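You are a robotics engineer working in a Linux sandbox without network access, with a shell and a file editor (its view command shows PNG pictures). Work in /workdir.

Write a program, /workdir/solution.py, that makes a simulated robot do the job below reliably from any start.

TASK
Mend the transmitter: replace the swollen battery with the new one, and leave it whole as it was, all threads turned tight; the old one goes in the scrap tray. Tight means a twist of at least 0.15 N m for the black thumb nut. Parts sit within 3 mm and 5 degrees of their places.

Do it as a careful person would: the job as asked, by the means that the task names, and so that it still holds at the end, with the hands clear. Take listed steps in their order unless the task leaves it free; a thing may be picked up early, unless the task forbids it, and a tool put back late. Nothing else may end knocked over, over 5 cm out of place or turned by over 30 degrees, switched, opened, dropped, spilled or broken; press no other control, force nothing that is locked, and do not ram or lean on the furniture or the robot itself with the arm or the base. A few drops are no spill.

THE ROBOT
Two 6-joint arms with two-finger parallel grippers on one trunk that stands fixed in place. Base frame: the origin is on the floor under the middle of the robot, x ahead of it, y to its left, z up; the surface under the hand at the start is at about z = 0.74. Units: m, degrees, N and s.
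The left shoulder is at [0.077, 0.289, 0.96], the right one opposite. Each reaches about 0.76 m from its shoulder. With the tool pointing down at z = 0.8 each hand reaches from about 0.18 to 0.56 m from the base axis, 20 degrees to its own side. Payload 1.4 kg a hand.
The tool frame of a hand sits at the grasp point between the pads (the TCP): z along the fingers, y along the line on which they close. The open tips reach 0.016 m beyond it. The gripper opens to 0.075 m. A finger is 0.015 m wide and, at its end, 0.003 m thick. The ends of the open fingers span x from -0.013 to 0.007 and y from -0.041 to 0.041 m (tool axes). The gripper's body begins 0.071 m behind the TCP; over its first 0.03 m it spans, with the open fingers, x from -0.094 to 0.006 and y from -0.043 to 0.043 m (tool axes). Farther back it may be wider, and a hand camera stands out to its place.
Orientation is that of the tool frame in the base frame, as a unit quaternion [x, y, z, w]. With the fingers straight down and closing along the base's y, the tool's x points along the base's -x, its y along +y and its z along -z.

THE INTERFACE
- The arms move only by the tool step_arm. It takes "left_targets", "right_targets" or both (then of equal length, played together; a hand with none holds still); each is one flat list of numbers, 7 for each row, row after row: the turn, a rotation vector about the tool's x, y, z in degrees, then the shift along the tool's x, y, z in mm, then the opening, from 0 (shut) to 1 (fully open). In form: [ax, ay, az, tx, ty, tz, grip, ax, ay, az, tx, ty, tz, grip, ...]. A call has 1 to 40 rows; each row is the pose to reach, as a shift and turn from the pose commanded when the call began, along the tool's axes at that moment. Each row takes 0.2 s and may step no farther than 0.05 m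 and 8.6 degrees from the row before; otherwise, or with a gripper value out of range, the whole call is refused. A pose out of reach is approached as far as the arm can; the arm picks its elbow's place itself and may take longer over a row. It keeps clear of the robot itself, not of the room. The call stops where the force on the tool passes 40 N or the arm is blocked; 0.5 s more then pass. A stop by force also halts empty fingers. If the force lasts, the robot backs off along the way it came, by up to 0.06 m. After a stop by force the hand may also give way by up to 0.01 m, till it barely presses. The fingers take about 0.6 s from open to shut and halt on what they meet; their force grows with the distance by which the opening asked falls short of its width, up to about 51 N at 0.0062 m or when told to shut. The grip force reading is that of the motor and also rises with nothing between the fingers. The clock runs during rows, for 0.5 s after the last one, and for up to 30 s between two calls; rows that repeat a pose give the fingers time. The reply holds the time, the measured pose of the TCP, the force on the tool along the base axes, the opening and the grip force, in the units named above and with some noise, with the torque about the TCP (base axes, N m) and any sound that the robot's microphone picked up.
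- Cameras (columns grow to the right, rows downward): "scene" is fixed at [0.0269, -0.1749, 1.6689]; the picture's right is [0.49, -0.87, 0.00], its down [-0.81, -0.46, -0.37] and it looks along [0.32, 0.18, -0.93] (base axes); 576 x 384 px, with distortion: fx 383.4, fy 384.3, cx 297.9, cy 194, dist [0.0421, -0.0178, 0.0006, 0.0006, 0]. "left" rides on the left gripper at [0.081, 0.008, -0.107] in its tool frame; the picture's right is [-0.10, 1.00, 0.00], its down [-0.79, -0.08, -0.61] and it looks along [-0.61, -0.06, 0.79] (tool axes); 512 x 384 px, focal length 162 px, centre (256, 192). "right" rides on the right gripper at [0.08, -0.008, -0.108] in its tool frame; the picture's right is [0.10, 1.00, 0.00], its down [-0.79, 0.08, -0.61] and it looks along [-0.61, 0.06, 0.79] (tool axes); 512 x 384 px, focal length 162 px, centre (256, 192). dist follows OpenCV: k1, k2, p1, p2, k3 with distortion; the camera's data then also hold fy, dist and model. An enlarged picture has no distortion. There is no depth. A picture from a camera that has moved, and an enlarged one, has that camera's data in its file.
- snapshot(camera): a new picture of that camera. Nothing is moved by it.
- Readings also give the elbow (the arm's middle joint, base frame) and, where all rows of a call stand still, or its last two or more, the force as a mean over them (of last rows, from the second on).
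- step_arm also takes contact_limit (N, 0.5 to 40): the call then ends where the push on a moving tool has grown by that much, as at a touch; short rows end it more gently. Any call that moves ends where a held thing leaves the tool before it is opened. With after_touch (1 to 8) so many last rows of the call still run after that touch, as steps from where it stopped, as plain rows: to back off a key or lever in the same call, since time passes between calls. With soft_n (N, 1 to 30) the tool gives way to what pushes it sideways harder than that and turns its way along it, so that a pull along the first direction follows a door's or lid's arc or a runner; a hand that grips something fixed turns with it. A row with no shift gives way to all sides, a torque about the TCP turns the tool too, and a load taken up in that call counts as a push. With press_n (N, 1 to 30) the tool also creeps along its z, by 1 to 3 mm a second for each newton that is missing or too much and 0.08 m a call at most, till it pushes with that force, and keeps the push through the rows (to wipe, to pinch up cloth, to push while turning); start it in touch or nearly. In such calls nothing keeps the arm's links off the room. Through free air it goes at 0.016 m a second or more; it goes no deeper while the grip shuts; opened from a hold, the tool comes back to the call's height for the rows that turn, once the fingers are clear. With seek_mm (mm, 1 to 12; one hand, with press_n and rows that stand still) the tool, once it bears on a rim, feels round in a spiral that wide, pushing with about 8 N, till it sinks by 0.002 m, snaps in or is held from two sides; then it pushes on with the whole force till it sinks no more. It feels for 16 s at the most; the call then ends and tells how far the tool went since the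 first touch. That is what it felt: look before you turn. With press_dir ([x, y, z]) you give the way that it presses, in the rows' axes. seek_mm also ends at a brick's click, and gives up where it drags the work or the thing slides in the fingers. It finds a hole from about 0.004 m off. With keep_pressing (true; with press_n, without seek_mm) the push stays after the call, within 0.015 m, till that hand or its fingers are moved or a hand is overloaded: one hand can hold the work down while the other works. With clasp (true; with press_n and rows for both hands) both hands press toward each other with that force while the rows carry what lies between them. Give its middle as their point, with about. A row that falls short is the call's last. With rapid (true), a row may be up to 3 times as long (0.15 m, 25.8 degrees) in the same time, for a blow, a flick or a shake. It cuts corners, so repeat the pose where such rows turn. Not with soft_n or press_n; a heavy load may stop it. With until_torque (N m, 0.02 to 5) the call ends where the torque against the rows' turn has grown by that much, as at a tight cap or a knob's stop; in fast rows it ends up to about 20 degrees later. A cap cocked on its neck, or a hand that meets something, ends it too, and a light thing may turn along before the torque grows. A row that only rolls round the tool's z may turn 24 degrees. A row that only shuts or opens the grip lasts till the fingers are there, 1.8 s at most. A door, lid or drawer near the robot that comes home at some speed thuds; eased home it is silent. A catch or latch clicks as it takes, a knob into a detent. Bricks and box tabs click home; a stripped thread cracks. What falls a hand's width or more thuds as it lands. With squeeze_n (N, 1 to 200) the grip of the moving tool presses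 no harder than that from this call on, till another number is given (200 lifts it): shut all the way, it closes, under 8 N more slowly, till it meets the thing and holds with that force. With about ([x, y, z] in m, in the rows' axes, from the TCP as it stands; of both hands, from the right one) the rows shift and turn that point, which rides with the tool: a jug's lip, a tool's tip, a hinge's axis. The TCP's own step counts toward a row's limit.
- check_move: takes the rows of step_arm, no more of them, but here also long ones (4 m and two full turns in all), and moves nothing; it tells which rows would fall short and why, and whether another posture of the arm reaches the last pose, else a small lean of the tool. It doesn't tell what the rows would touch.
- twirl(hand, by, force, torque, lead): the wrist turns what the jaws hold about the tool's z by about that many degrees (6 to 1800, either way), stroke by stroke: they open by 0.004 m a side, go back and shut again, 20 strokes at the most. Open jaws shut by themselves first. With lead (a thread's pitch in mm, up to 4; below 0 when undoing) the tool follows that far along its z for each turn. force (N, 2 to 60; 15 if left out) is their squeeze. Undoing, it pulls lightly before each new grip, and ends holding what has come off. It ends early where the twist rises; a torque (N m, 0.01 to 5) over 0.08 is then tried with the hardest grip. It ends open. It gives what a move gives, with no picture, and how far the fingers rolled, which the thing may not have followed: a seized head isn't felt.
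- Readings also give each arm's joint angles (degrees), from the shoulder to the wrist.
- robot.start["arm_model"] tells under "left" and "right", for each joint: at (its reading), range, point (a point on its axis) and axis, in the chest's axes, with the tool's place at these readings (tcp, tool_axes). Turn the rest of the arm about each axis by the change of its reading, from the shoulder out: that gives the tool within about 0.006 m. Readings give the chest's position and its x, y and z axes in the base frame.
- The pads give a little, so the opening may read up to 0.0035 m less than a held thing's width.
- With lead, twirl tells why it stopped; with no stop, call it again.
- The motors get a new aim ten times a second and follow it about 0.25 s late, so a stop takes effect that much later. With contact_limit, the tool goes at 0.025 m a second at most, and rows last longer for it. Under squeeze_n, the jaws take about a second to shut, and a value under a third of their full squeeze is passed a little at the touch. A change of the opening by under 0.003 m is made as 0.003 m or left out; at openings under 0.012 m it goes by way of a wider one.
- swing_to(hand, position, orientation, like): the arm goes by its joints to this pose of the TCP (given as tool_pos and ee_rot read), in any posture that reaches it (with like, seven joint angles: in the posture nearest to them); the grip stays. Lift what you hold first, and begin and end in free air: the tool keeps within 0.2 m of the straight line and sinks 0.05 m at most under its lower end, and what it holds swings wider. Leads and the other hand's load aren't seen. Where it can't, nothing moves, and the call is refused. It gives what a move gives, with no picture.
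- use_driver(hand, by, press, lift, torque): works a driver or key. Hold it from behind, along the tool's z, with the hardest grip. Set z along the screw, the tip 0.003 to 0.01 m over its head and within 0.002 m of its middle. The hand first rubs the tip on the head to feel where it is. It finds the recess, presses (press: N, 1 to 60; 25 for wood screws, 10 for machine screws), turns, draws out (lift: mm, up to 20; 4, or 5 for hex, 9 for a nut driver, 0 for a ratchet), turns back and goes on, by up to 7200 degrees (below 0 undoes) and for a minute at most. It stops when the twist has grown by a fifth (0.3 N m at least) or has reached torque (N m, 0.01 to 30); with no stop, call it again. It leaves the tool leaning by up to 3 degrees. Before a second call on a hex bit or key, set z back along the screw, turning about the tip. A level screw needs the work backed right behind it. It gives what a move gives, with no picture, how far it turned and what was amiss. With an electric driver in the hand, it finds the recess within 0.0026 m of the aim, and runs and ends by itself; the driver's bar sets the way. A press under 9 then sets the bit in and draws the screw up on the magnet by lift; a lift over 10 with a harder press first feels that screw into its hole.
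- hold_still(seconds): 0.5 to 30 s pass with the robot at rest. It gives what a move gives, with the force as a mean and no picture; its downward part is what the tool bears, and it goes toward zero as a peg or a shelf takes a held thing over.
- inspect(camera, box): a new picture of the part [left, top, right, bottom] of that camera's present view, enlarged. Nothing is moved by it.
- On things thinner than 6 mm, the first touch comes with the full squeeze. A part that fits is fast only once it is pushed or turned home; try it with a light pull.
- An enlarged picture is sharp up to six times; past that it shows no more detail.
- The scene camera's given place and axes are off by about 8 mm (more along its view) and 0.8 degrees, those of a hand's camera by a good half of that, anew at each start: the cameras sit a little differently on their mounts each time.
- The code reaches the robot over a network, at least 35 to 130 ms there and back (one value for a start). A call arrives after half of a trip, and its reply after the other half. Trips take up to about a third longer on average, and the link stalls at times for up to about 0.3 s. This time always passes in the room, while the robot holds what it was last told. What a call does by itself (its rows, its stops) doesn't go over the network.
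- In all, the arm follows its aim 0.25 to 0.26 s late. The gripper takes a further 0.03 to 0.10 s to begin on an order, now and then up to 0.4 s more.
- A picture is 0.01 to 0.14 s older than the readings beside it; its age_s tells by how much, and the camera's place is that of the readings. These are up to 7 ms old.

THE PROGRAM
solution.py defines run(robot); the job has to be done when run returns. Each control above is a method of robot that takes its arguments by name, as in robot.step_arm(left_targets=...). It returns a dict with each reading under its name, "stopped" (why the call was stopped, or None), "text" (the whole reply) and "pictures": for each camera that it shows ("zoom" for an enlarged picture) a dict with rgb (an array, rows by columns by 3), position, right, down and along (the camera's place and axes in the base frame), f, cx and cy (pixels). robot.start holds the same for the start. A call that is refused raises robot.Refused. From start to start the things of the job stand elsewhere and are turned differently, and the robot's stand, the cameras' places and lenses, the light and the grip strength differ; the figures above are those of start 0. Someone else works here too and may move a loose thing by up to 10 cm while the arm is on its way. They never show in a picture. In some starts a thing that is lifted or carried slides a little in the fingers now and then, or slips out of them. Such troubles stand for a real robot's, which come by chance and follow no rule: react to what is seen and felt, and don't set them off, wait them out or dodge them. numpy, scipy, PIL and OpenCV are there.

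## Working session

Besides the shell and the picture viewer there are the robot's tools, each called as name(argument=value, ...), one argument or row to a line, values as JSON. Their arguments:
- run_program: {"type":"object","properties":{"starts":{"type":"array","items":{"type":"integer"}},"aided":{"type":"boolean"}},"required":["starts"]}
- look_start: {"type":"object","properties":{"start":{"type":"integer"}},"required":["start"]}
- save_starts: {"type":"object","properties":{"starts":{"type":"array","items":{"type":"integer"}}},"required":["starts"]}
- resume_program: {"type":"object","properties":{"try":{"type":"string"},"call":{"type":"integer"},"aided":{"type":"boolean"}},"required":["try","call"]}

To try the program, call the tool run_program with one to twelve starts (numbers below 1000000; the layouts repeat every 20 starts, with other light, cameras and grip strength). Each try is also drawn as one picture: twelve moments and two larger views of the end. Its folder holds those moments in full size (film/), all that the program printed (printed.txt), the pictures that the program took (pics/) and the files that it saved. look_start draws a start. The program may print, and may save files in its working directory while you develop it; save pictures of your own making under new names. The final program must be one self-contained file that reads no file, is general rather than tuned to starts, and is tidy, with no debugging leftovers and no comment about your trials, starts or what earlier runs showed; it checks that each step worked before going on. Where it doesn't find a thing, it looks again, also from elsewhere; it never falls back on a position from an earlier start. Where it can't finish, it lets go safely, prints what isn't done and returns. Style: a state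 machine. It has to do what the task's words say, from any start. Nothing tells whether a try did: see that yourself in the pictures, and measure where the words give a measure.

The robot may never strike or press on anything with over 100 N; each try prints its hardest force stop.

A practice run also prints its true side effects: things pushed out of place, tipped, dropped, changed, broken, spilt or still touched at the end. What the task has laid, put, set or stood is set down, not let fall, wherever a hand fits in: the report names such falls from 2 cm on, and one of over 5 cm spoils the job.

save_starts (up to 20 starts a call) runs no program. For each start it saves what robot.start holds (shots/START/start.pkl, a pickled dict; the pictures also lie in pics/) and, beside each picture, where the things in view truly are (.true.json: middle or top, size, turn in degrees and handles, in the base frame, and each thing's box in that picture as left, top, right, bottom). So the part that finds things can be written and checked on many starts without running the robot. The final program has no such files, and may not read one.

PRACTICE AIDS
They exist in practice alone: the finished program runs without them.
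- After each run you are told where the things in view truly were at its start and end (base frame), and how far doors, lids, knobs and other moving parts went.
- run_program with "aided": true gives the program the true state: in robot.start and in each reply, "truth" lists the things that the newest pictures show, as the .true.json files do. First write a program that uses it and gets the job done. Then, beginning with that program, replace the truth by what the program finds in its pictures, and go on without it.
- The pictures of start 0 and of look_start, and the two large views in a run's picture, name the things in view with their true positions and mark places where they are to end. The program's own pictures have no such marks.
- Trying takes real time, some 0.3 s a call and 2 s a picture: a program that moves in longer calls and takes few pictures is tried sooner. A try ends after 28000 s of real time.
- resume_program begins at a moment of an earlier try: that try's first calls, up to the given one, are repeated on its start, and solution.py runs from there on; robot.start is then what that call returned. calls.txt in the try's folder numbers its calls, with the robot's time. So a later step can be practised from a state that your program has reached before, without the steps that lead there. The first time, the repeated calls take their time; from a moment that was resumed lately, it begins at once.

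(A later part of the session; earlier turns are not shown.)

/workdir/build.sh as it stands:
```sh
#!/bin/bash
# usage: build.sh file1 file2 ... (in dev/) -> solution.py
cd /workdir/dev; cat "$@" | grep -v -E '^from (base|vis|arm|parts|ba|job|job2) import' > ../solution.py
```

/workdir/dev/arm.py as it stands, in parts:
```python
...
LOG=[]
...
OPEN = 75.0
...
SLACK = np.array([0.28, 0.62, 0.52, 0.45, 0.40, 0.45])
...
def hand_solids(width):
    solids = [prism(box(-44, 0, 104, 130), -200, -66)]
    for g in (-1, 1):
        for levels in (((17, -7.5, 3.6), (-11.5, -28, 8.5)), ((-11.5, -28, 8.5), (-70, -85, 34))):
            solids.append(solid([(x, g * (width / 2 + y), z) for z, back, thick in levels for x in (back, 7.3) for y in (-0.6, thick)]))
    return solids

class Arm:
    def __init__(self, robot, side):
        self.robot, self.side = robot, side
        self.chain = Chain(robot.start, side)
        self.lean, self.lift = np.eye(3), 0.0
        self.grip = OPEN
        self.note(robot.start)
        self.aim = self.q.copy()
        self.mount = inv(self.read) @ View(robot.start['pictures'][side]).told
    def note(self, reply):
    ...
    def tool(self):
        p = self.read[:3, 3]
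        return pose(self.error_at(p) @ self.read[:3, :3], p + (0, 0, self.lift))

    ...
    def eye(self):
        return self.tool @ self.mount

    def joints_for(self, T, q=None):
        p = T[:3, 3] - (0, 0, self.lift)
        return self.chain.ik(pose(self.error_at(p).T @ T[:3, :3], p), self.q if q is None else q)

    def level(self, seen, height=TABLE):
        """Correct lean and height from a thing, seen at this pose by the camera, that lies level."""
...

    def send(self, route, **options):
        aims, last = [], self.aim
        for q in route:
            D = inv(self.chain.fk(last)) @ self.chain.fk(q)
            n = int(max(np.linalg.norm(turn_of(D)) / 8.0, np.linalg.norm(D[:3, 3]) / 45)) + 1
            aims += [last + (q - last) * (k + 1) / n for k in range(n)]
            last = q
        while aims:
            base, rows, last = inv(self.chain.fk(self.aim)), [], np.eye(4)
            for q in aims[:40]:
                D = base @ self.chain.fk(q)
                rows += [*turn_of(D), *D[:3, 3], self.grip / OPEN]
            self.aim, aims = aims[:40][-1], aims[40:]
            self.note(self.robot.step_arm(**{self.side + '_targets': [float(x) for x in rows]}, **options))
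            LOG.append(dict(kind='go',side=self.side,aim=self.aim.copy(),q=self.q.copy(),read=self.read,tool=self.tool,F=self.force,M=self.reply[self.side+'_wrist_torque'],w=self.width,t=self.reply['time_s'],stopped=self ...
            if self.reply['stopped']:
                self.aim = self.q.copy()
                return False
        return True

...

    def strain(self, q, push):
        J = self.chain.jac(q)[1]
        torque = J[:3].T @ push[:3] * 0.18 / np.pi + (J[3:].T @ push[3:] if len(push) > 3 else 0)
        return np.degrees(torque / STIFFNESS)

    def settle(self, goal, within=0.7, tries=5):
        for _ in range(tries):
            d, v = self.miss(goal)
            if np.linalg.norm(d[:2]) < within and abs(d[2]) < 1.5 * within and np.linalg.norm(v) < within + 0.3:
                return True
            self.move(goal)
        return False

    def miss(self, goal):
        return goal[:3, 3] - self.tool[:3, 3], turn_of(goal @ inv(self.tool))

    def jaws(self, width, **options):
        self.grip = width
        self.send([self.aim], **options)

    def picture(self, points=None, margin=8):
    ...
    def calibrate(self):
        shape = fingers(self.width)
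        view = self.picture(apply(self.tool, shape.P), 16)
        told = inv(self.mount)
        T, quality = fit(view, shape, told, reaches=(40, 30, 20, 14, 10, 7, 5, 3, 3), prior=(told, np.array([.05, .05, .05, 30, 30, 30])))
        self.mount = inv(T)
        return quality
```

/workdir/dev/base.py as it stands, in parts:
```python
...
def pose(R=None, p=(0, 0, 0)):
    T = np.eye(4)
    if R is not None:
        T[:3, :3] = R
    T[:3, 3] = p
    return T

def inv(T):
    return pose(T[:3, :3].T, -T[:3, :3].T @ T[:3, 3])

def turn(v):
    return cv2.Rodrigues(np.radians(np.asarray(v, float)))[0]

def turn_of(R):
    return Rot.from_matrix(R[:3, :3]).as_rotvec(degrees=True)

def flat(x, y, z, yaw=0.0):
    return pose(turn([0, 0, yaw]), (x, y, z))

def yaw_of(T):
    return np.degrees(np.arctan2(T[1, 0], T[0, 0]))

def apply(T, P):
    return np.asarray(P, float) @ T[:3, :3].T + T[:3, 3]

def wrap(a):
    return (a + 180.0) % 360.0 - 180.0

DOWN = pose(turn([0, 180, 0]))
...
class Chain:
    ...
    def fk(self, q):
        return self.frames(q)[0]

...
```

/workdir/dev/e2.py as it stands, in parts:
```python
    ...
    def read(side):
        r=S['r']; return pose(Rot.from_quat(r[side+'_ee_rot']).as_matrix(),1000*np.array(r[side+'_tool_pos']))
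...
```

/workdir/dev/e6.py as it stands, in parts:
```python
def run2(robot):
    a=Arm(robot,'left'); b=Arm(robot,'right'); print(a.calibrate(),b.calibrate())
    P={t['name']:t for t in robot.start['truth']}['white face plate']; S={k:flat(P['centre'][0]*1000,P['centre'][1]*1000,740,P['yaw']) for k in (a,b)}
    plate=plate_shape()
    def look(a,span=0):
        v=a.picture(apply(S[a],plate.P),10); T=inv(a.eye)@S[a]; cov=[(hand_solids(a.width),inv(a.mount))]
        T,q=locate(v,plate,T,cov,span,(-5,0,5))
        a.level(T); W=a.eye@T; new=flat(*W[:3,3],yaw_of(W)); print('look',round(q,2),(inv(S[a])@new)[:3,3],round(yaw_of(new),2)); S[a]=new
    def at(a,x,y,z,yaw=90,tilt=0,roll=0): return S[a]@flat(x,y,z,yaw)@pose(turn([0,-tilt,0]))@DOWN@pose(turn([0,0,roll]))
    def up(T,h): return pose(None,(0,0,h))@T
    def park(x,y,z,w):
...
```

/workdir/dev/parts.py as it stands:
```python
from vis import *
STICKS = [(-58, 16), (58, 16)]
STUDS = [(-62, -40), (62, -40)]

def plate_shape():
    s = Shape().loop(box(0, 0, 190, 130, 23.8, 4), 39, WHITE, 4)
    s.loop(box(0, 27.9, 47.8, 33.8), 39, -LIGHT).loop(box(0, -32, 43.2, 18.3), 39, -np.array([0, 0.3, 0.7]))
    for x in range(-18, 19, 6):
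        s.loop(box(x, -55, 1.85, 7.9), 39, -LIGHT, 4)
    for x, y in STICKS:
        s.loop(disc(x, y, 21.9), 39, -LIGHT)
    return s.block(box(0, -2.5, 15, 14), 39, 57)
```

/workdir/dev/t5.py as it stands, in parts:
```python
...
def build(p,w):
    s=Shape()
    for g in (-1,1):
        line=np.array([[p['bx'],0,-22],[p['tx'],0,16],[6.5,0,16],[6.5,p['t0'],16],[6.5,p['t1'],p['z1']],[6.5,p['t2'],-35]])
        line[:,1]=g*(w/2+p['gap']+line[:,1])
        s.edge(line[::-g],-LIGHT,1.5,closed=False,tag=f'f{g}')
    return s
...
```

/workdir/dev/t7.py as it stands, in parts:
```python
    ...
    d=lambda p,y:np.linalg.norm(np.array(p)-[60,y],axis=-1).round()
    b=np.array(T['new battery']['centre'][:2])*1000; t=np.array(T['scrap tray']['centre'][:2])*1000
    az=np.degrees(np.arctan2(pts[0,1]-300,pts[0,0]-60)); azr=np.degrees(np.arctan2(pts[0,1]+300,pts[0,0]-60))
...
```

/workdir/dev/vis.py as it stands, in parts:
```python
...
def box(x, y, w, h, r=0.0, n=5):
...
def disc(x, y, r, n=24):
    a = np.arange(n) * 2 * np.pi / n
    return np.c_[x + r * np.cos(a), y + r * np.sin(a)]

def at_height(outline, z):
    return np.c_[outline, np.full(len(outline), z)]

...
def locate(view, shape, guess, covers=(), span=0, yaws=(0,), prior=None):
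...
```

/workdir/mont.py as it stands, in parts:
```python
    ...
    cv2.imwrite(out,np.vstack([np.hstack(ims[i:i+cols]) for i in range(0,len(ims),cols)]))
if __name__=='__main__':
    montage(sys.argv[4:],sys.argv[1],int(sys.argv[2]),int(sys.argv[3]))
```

View /workdir/runs/010_start8/film.png

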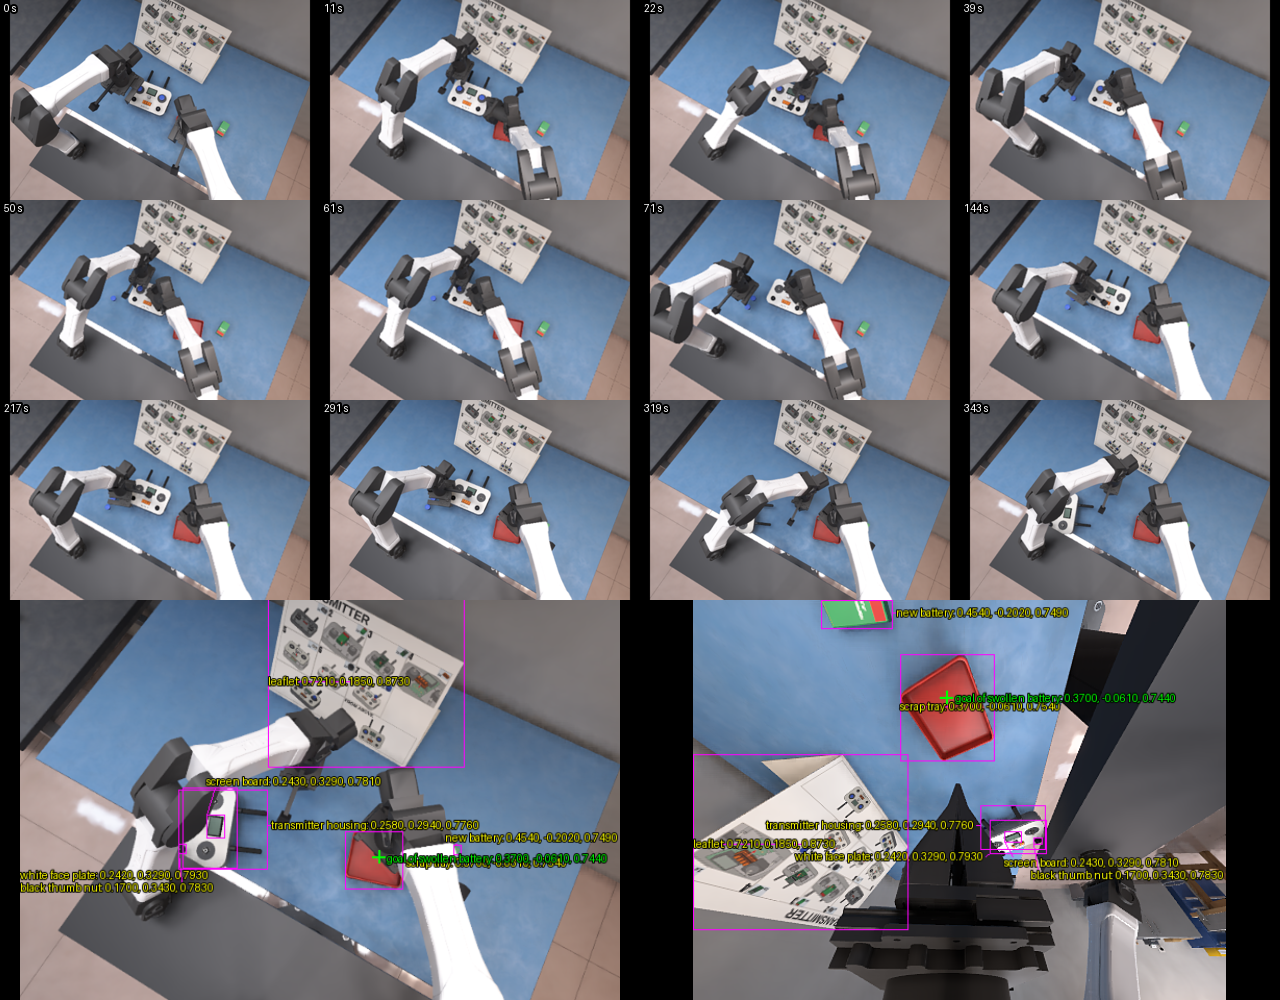

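```bash
cd /workdir && cat > dev/lay.py <<'E'
import json,glob,numpy as np,cv2,sys
from vis import *
def things(k):
    out={}
    for f in sorted(glob.glob(f'/workdir/shots/{k}/pics/*.true.json')):
        d=json.load(open(f)); d=d if isinstance(d,list) else d.get('things',d)
        for t in d: out.setdefault(t['name'],t)
    return out
if __name__=='__main__':
    W,H=300,270; im=np.full((4*H,5*W,3),255,np.uint8); s=0.25
    for k in range(20):
        ox,oy=(k%5)*W+W//2,(k//5)*H+H-10
        px=lambda P:np.c_[ox-np.atleast_2d(P)[:,1]*s,oy-np.atleast_2d(P)[:,0]*s].round().astype(np.int32)
        T=things(k)
        for y in (300,-300): cv2.polylines(im,[px(disc(60,y,485,60))[np.r_[50:60,0:11]]],False,(200,200,200)); cv2.circle(im,tuple(px([60,y])[0]),8,(0,0,0),-1)
        for n,c in (('white face plate',(0,0,0)),('new battery',(0,160,0)),('scrap tray',(0,0,255)),('leaflet',(255,0,255))):
            if n not in T: print(k,'no',n); continue
            t=T[n]; F=flat(t['centre'][0]*1000,t['centre'][1]*1000,0,t['yaw'])
            cv2.polylines(im,[px(apply(F,at_height(box(0,0,t['size'][0]*1000,t['size'][1]*1000),0)))],True,c)
            if n[0]=='w':
                for x in (-40,40): cv2.polylines(im,[px(apply(F,[[x,65,0],[x,140,0]]))],False,c)
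        cv2.putText(im,str(k),(ox-W//2+5,oy-H+30),0,0.6,(0,0,0),1); cv2.rectangle(im,(ox-W//2,oy-H+10),(ox+W//2,oy+10),(0,0,0))
    cv2.imwrite('/workdir/lay.png',im)
E
cd dev && python3 lay.py
```

```text
1 no leaflet
2 no leaflet
4 no leaflet
5 no leaflet
6 no leaflet
7 no leaflet
9 no leaflet
11 no leaflet
12 no leaflet
14 no leaflet
16 no leaflet
19 no leaflet
```

View /workdir/lay.png

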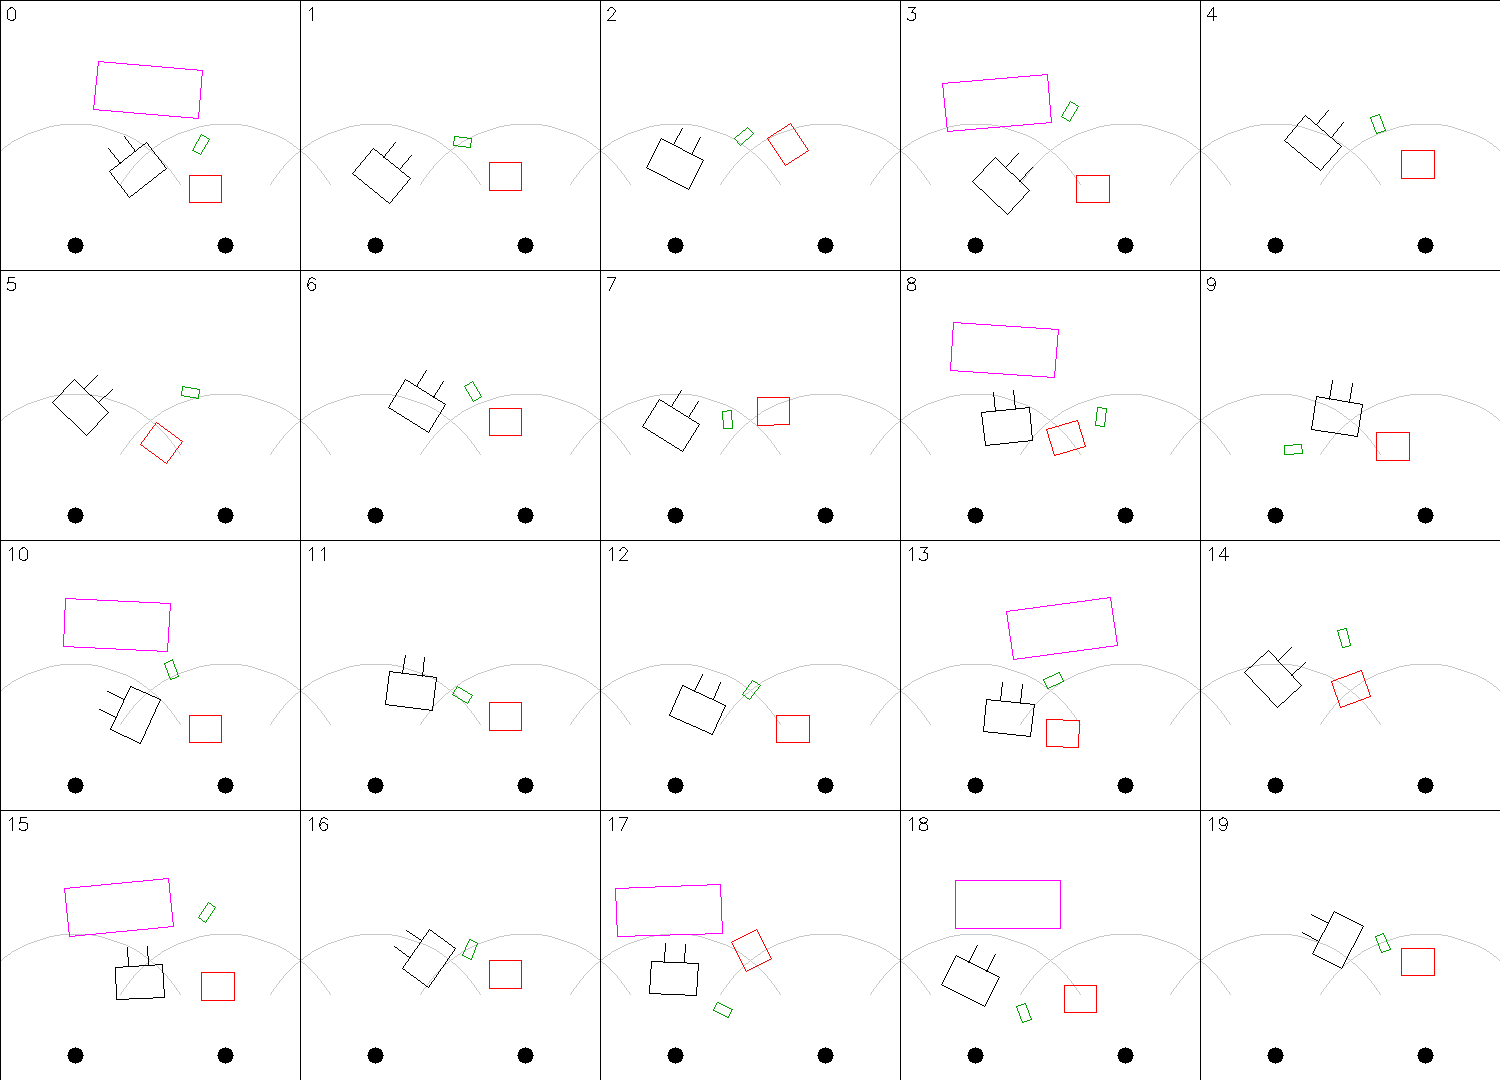

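```bash
cd /workdir && sed -n 1,24p runs/010_start8/calls.txt | cut -c1-260; python3 - <<'E'
import pickle,numpy as np
np.set_printoptions(precision=1,suppress=True,linewidth=200)
d=pickle.load(open('runs/010_start8/log.pkl','rb'))
for e in d['log']:
    if e['kind']=='go' and e['side']=='right': print(e['t'],e['aim'],e['q'],e['stopped'])
print(d['start'].keys()); print(d['start']['text'][-900:])
E
```

```text
1 0.1 s inspect
2 0.1 s inspect
3 2.0 s step_arm
4 2.1 s inspect
5 3.1 s step_arm
6 6.1 s step_arm
7 6.2 s inspect
8 10.4 s step_arm
9 10.4 s inspect
10 11.2 s step_arm
11 12.2 s step_arm
12 13.2 s step_arm
13 14.2 s step_arm
14 15.2 s step_arm
15 16.2 s step_arm
16 17.1 s step_arm
17 18.1 s step_arm
18 19.7 s step_arm
19 19.8 s inspect
20 20.6 s step_arm
21 21.4 s step_arm
22 22.2 s step_arm
23 22.3 s inspect
24 23.5 s step_arm
6.1 [ 44.7  47.4  48.8  75.8  84.5 -31.2] [ 44.7  46.6  49.5  75.5  84.5 -30.9] None
10.4 [  37.    36.7  115.9  -22.1   48.8 -118.2] [  37.4   36.   116.8  -21.9   49.7 -117.1] None
11.2 [  36.1   41.4  116.4  -24.7   46.9 -122.7] [  37.3   36.5  116.5  -23.    49.3 -117.1] None
12.2 [  36.1   42.3  117.   -25.6   46.9 -122.7] [  37.3   37.1  116.6  -23.7   49.1 -117.2] None
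13.2 [  36.1   42.3  117.   -25.5   47.  -122.7] [  37.4   37.1  116.7  -23.9   49.4 -117.4] None
14.2 [  36.1   42.3  116.4  -25.5   46.9 -122.7] [  37.4   37.2  116.7  -24.    49.2 -117.5] None
15.2 [  36.1   42.3  116.4  -25.5   46.9 -122.7] [  37.3   37.4  116.6  -24.2   49.1 -117. ] None
16.2 [  36.1   42.3  117.   -25.5   47.  -122.7] [  37.4   37.4  116.7  -24.4   49.2 -117.2] None
17.1 [  36.1   44.3  116.2  -27.5   46.9 -122.7] [  37.4   39.3  116.7  -25.6   49.4 -117.2] None
18.1 [  37.2   41.9  117.8  -19.6   50.9 -116.2] [  38.    38.8  116.8  -17.7   52.  -111.6] None
35.7 [  36.1   32.5  115.6  -15.4   46.9 -122.7] [  37.3   30.1  114.8  -14.1   49.2 -117.3] None
39.5 [ 47.3  41.   84.7  10.2  66.4 -19.7] [ 47.   39.8  79.6  14.7  67.  -16.7] None
40.8 [ 47.2  46.2  88.8   0.4  65.8 -19.9] [ 47.1  43.9  83.9   5.4  67.1 -16. ] None
41.8 [ 47.2  46.8  89.1  -0.5  65.8 -19.9] [ 47.2  44.9  83.8   5.   67.1 -16.1] None
42.8 [ 47.1  46.7  89.1  -0.5  65.8 -19.9] [ 47.2  44.8  84.    4.7  67.1 -16.2] None
43.7 [ 47.1  46.7  89.1  -0.5  65.8 -19.9] [ 46.9  44.9  84.3   4.3  66.8 -16.1] None
44.7 [ 47.3  46.7  89.1  -0.5  65.8 -19.9] [ 47.2  44.9  84.4   4.1  66.9 -16.2] None
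45.7 [ 46.9  46.7  89.1  -0.5  65.8 -19.9] [ 47.1  44.9  84.7   3.7  66.8 -16.2] None
46.7 [ 47.   48.1  89.6  -2.2  65.8 -19.9] [ 47.2  45.1  85.8   1.9  67.  -16.1] None
47.7 [ 47.1  47.9  87.8   6.5  68.  -16.5] [ 47.2  45.5  84.6  10.1  68.4 -13.3] None
71.3 [ 46.9  40.4  85.3   8.2  65.7 -19.9] [ 46.9  41.   79.9  13.5  67.  -16.3] None
73.7 [ 36.   16.3  92.7  60.   80.1 -40.5] [ 37.2  17.8  84.9  65.7  79.2 -36. ] None
dict_keys(['stopped', 'text', 'time_s', 'left_tool_pos', 'left_ee_rot', 'left_ft_force', 'left_wrist_torque', 'left_grip_width', 'left_grip_force', 'left_joint angles', 'left_elbow', 'right_tool_pos', 'right_ee_rot', 'right_ft_force', 'right_wrist_torque', 'right_grip_width', 'right_grip_force', 'right_joint angles', 'right_elbow', 'chest position', 'chest axes', 'truth', 'arm_model'])
time_s: 0.0
left_tool_pos: [0.3167, 0.236, 0.9621]
left_ee_rot: [0.001, 1.0, 0.001, 0.002]
left_ft_force: [-0.7, 0.4, 0.4]
left_wrist_torque: [0.02, -0.01, -0.01]
left_grip_width: 0.075
left_grip_force: 0.0
left_joint angles: [12.1, 7.6, 0.0, 100.5, 71.7, 90.2, 12.0]
left_elbow: [0.114, 0.2881, 1.2221]
right_tool_pos: [0.2658, -0.0638, 0.963]
right_ee_rot: [-0.002, 1.0, 0.0, 0.003]
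right_ft_force: [-0.4, 0.4, -0.9]
right_wrist_torque: [0.01, 0.03, -0.03]
right_grip_width: 0.075
right_grip_force: 0.0
right_joint angles: [43.5, 15.6, 0.0, 90.6, 73.5, 90.2, 43.3]
right_elbow: [0.126, -0.2368, 1.2141]
chest position: [0.0, 0.0, 0.9599]
chest axes: [[1.0, -0.0004, 0.0], [0.0004, 1.0, 0.0], [0.0, 0.0, 1.0]]
```

```bash
cd /workdir
cd dev && python3 - <<'E'
s=open('arm.py').read()
a=s.index("    def send(self"); b=s.index("    def strain(self")
s=s[:a]+'''    def within(self, q, margin):
        return q is not None and (q > self.chain.limits[:, 0] + margin).all() and (q < self.chain.limits[:, 1] - margin).all()

    def play(self, rows, **options):
        """One call: rows are (commanded pose, opening)."""
        base, numbers = inv(self.chain.fk(self.aim)), []
        for T, grip in rows:
            D = base @ T
            numbers += [*turn_of(D), *D[:3, 3], grip / OPEN]
        self.note(self.robot.step_arm(**{self.side + '_targets': [float(x) for x in numbers]}, **options))

    def send(self, route, **options):
        aims, last = [], self.aim
        pace = 2.8 if options.get('rapid') else 1.0
        for q in route:
            q = q.clip(self.chain.limits[:, 0] + 1, self.chain.limits[:, 1] - 1)
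            D = inv(self.chain.fk(last)) @ self.chain.fk(q)
            n = int(max(np.linalg.norm(turn_of(D)) / 8.0, np.linalg.norm(D[:3, 3]) / 45) / pace) + 1
            aims += [last + (q - last) * (k + 1) / n for k in range(n)]
            last = q
        while aims:
            batch, aims = aims[:40], aims[40:]
            self.play([(self.chain.fk(q), self.grip) for q in batch], **options)
            self.aim = batch[-1]
            LOG.append(dict(kind='go',side=self.side,aim=self.aim.copy(),q=self.q.copy(),read=self.read,tool=self.tool,F=self.force,M=self.reply[self.side+'_wrist_torque'],w=self.width,t=self.reply['time_s'],stopped=self.reply['stopped']))
            if self.reply['stopped']:
                self.aim = self.q.copy()
                return False
        return True

    def follow(self, poses, push=(0, 0, 0), **options):
        q, slack, aims = self.q, (self.aim - self.q).clip(-SLACK, SLACK), []
        for T in poses:
            nxt = self.joints_for(T, q)
            if not self.within(nxt, 1.0):
                raise Trouble(f'the {self.side} arm cannot reach {T[:3, 3].round()}')
            slack = np.where(np.abs(nxt - q) > 0.04, np.sign(nxt - q) * SLACK * (0.7 + 0.3 * np.minimum(1, np.abs(nxt - q))), slack * 0.7)
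            q = nxt
            aims.append(q + slack + self.strain(q, push))
        return self.send(aims, **options)

    def move(self, goal, step=30.0, **options):
        return self.follow(line(self.tool, goal, step), **options)

'''+s[b:]
s=s.replace("class Arm:",'''class Trouble(Exception):
    pass

def line(start, goal, step):
    v, d = turn_of(goal @ inv(start)), goal[:3, 3] - start[:3, 3]
    n = int(max(1, np.ceil(np.linalg.norm(v) / 6.5), np.ceil(np.linalg.norm(d) / step)))
    return [pose(turn(v * k) @ start[:3, :3], start[:3, 3] + d * k) for k in np.arange(1, n + 1) / n]

class Arm:''')
open('arm.py','w').write(s)
E
cat > dbg.py <<'E'
import io, base64, traceback
np.set_printoptions(precision=2,suppress=True,linewidth=200)
RESUME=None
class Proxy:
    def __init__(self,r): self.r=r; self.start=r.start; self.Refused=r.Refused; self.calls=0; self.t=0
    def __getattr__(self,name):
        f=getattr(self.r,name)
        def g(**k):
            out=f(**k); self.calls+=1; self.t=out.get('time_s',self.t)
            if out.get('truth') is not None: self.__dict__['truth']=out['truth']
            extra=[l for l in out['text'].split('\n') if l and not l.startswith(('left_','right_','chest','time','left joints','right joints','stops so'))]
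            if extra and name not in('snapshot','inspect'): print('   ##',self.calls,name,extra)
            return out
        return g
def tell(a,tag):
    r=a.reply
    print(tag,'#',a.robot.calls,'t',r['time_s'],'p',a.tool[:3,3].round(1),round(wrap(yaw_of(a.tool)+180),1),'F',a.force,'M',r[a.side+'_wrist_torque'],'w',round(a.width,1),'gf',r[a.side+'_grip_force'],'sl',(a.aim-a.q).round(1))
def truth(robot,names,camera=None):
    for t in (robot.snapshot(camera=camera).get('truth',[]) if camera else robot.truth):
        if any(n in t['name'] for n in names): print('   ',t['name'],t.get('centre'),t.get('yaw'),t.get('tilt'))
def checkpoint(robot,name,state):
    class P(pickle.Pickler):
        def persistent_id(self,o):
            if o is robot: return 'robot'
            if isinstance(o,type) and globals().get(o.__name__) is o: return o.__name__
    with open(f'ck_{robot.calls:04d}_{name}.pkl','wb') as f: P(f).dump(state)
def restore(robot):
    class U(pickle.Unpickler):
        def persistent_load(self,p): return robot if p=='robot' else globals()[p]
    robot.calls=RESUME[0]
    return U(io.BytesIO(base64.b64decode(RESUME[1]))).load()
def run(robot):
    p=Proxy(robot)
    try: run2(p)
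    except Exception: print(traceback.format_exc())
    finally:
        pickle.dump(dict(log=LOG),open('log.pkl','wb'))
        print(' '*1500)
E
cat > ../resume.sh <<'E'
#!/bin/bash
# usage: resume.sh runs/NNN_startK/ck_0123_name.pkl   (append after build.sh)
python3 - "$1" >> /workdir/solution.py <<'P'
import sys,base64,os
f=sys.argv[1]; n=int(os.path.basename(f).split('_')[1])
print('RESUME=(%d,%r)'%(n,base64.b64encode(open(f,'rb').read()).decode()))
print('try',os.path.basename(os.path.dirname(f)),'call',n,file=sys.stderr)
P
E
chmod +x ../resume.sh
cat > ex.py <<'E'
class X:
    def __init__(s,robot):
        s.robot=robot; s.a=a=Arm(robot,'left'); print(a.calibrate())
        P={t['name']:t for t in robot.start['truth']}['white face plate']; s.S=flat(P['centre'][0]*1000,P['centre'][1]*1000,740,P['yaw'])
    def look(s,span=0,shape=None):
        a=s.a; plate=shape or plate_shape()
        v=a.picture(apply(s.S,plate.P),10); T=inv(a.eye)@s.S; cov=[(hand_solids(a.width),inv(a.mount))]
        T,q=locate(v,plate,T,cov,span,(-5,0,5))
        if q<0.6: print('BAD LOOK',q); return
        a.level(T); W=a.eye@T; new=flat(*W[:3,3],yaw_of(W)); print('look',round(q,2),(inv(s.S)@new)[:3,3],round(yaw_of(new),2),'lift',round(a.lift,1),'lean',turn_of(a.lean)); s.S=new
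    def at(s,x,y,z,yaw=90,tilt=0,roll=0): return s.S@flat(x,y,z,yaw)@pose(turn([0,-tilt,0]))@DOWN@pose(turn([0,0,roll]))
    def park(s,x,y,z,w,yaw=0):
        a=s.a; T=flat(x,y,740+z,yaw)@DOWN
        a.move(up(T,70)); a.move(up(T,8)); a.move(up(T,-3)); tell(a,'park'); a.jaws(w); a.move(up(T,25)); a.picture(apply(T,[[-25,-25,0],[25,25,20]])); a.move(up(T,100))
    def near(s,r=30): return s.a.picture(apply(s.a.tool,box3(r)))
def box3(r): return [[x,y,z] for x in(-r,r) for y in (-r,r) for z in (-r/2,r)]
def up(T,h): return pose(None,(0,0,h))@T
E
cat > e7.py <<'E'
def run2(robot):
    s=X(robot); a=s.a; a.grip=38
    a.move(s.at(0,20,130)); s.look(25)
    for n,(x,y) in enumerate(STICKS):
        off=(5,9)[n]
        def hold(z,tilt=0): return s.at(x,y,z+2,90,tilt)@pose(None,(off,0,2))
        a.move(hold(100)); s.look(10); a.settle(hold(73)); a.move(hold(57)); s.look(); a.settle(hold(55.5)); tell(a,'at knob'); s.near()
        a.jaws(0,squeeze_n=25); tell(a,'grip')
        for t in (8,16,24,32):
            a.move(hold(55.5,t),push=(0,0,-1)); tell(a,f'pry {t}'); s.near(); truth(robot,['knob','housing'])
            if 'pop' in a.reply['text']: break
        a.jaws(38); a.move(hold(62)); s.near(); truth(robot,['knob','housing'])
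        s.look(); a.settle(s.at(x,y,61)); a.jaws(0); tell(a,'regrip'); a.move(s.at(x,y,68)); a.move(s.at(x,y,80)); tell(a,'lift'); s.near(); truth(robot,['knob','housing'])
        if a.force[2]<-3.5: print('still on'); a.move(s.at(x,y,61)); a.jaws(38); a.move(s.at(x,y,100)); continue
        a.move(s.at(x,y,100)); s.park(280+50*n,370,20,38)
    checkpoint(robot,'nuts',s)
    x,y=STUDS[0]
    a.move(s.at(x,y,100)); s.look(10); a.settle(s.at(x,y,73)); a.move(s.at(x,y,58)); s.look()
    d=apply(s.S,[x,y,0])-a.chain.points[0]; mid=np.degrees(np.arctan2(d[1],d[0]))-yaw_of(s.S)
    for k in range(14):
        z=58+0.4*k
        now=mid+wrap(yaw_of(a.tool)+180-yaw_of(s.S)-mid)
        a.follow([s.at(x,y,z,w) for w in np.linspace(now,mid-105,11)[1:]],rapid=True); tell(a,'back'); print('miss',*a.miss(s.at(x,y,z,mid-105)))
        if k in(0,3,8): s.look(); a.settle(s.at(x,y,z,mid-105),1.0)
        a.jaws(0); tell(a,'grip')
        a.follow([s.at(x,y,z,w) for w in np.linspace(mid-105,mid+105,13)[1:]],rapid=True); tell(a,'stroke'); print('miss',*a.miss(s.at(x,y,z,mid+105)))
        g=a.tool; a.move(up(g,4)); tell(a,'pull'); rise=a.tool[2,3]-g[2,3]; print('rise',rise); s.near(); truth(robot,['nut','housing'])
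        if rise>3:
            a.move(up(g,9)); tell(a,'pull more'); s.near(); truth(robot,['nut','housing'])
            if a.tool[2,3]-g[2,3]>7.5: break
        a.move(g); a.jaws(40)
    checkpoint(robot,'off',s)
E
cd .. && ./build.sh base.py vis.py arm.py parts.py dbg.py ex.py e7.py && python3 -c "import solution"
```

```text
(no output)
```

run_program(
  starts=[8],
  aided=true,
)

```text
start 8: the program ran to its end; ended at 177 s after 167 calls; force stops 0; side effects: rc nut is still touched; picture: runs/011_start8/film.png
truly, at the start (base frame, m): transmitter housing middle [0.453, 0.177, 0.766], turned -84.0 degrees; screen board middle [0.416, 0.173, 0.774], turned -84.0 degrees; orange key pad middle [0.384, 0.17, 0.776], turned -84.0 degrees; white face plate middle [0.416, 0.173, 0.785], turned -84.0 degrees; new battery middle [0.454, -0.202, 0.749], turned 85.0 degrees; black thumb nut middle [0.37, 0.23, 0.786], turned -84.0 degrees; black thumb nut middle [0.383, 0.107, 0.786], turned -84.0 degrees; blue stick knob middle [0.426, 0.232, 0.79], turned -84.0 degrees; blue stick knob middle [0.438, 0.117, 0.79], turned -84.0 degrees; scrap top [0.37, -0.061, 0.744], turned -73.0 degrees; scrap tray middle [0.37, -0.061, 0.754], turned -73.0 degrees; leaflet middle [0.721, 0.185, 0.873], turned -94.0 degrees
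truly, at the end (base frame, m): transmitter housing middle [0.449, 0.184, 0.766], turned -82.0 degrees; screen board middle [0.412, 0.179, 0.774], turned -82.0 degrees; orange key pad middle [0.38, 0.175, 0.776], turned -82.0 degrees; white face plate middle [0.412, 0.179, 0.785], turned -82.0 degrees; new battery middle [0.454, -0.202, 0.749], turned 85.0 degrees; black thumb nut middle [0.362, 0.236, 0.799], turned 51.0 degrees; black thumb nut middle [0.38, 0.112, 0.786], turned -82.0 degrees; blue stick knob middle [0.42, 0.239, 0.79], turned -83.0 degrees; blue stick knob middle [0.33, 0.369, 0.749], turned -95.0 degrees; scrap top [0.37, -0.061, 0.744], turned -73.0 degrees; scrap tray middle [0.37, -0.061, 0.754], turned -73.0 degrees; leaflet middle [0.721, 0.185, 0.873], turned -94.0 degrees
5  0.3 -0.3  0.  -0.2]
miss [ 0.82 -0.59  0.49] [ 0.   -0.07  0.15]
grip # 162 t 172.5 p [361.3 237.2 801.1] -116.7 F [ 0.1  1.1 -0.4] M [0.03, -0.05, -0.02] w 21.9 gf 22.1 sl [ 0.1 -0.4 -0.1  0.  -0.  -0.1]
stroke # 163 t 175.4 p [365.5 237.9 801.3] 93.8 F [1.6 0.6 0.4] M [0.02, 0.02, -0.02] w 21.9 gf 21.8 sl [-0.1 -0.6  0.3  0.5 -0.1  0.5]
miss [-2.58 -0.69  0.69] [-0.04  0.74 -0.06]
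pull # 164 t 176.3 p [365.2 237.4 806.1] 93.8 F [-0.9  0.7 -1.3] M [-0.01, -0.01, -0.07] w 21.9 gf 21.0 sl [-0.2 -0.3 -0.6  0.5 -0.1  0.2]
rise 4.800000000000068
    transmitter housing [0.449, 0.184, 0.766] -82.0 0
    black thumb nut [0.363, 0.235, 0.796] 51.0 1
    black thumb nut [0.38, 0.112, 0.786] -82.0 0
pull more # 166 t 177.2 p [363.8 238.1 809.4] 93.8 F [-0.4  0.  -0.8] M [-0.02, -0.02, -0.02] w 21.9 gf 21.8 sl [-0.2 -0.4 -0.9  0.7 -0.1 -0.4]
    transmitter housing [0.449, 0.184, 0.766] -82.0 0
    black thumb nut [0.362, 0.236, 0.799] 51.0 1
    black thumb nut [0.38, 0.112, 0.786] -82.0 0
```

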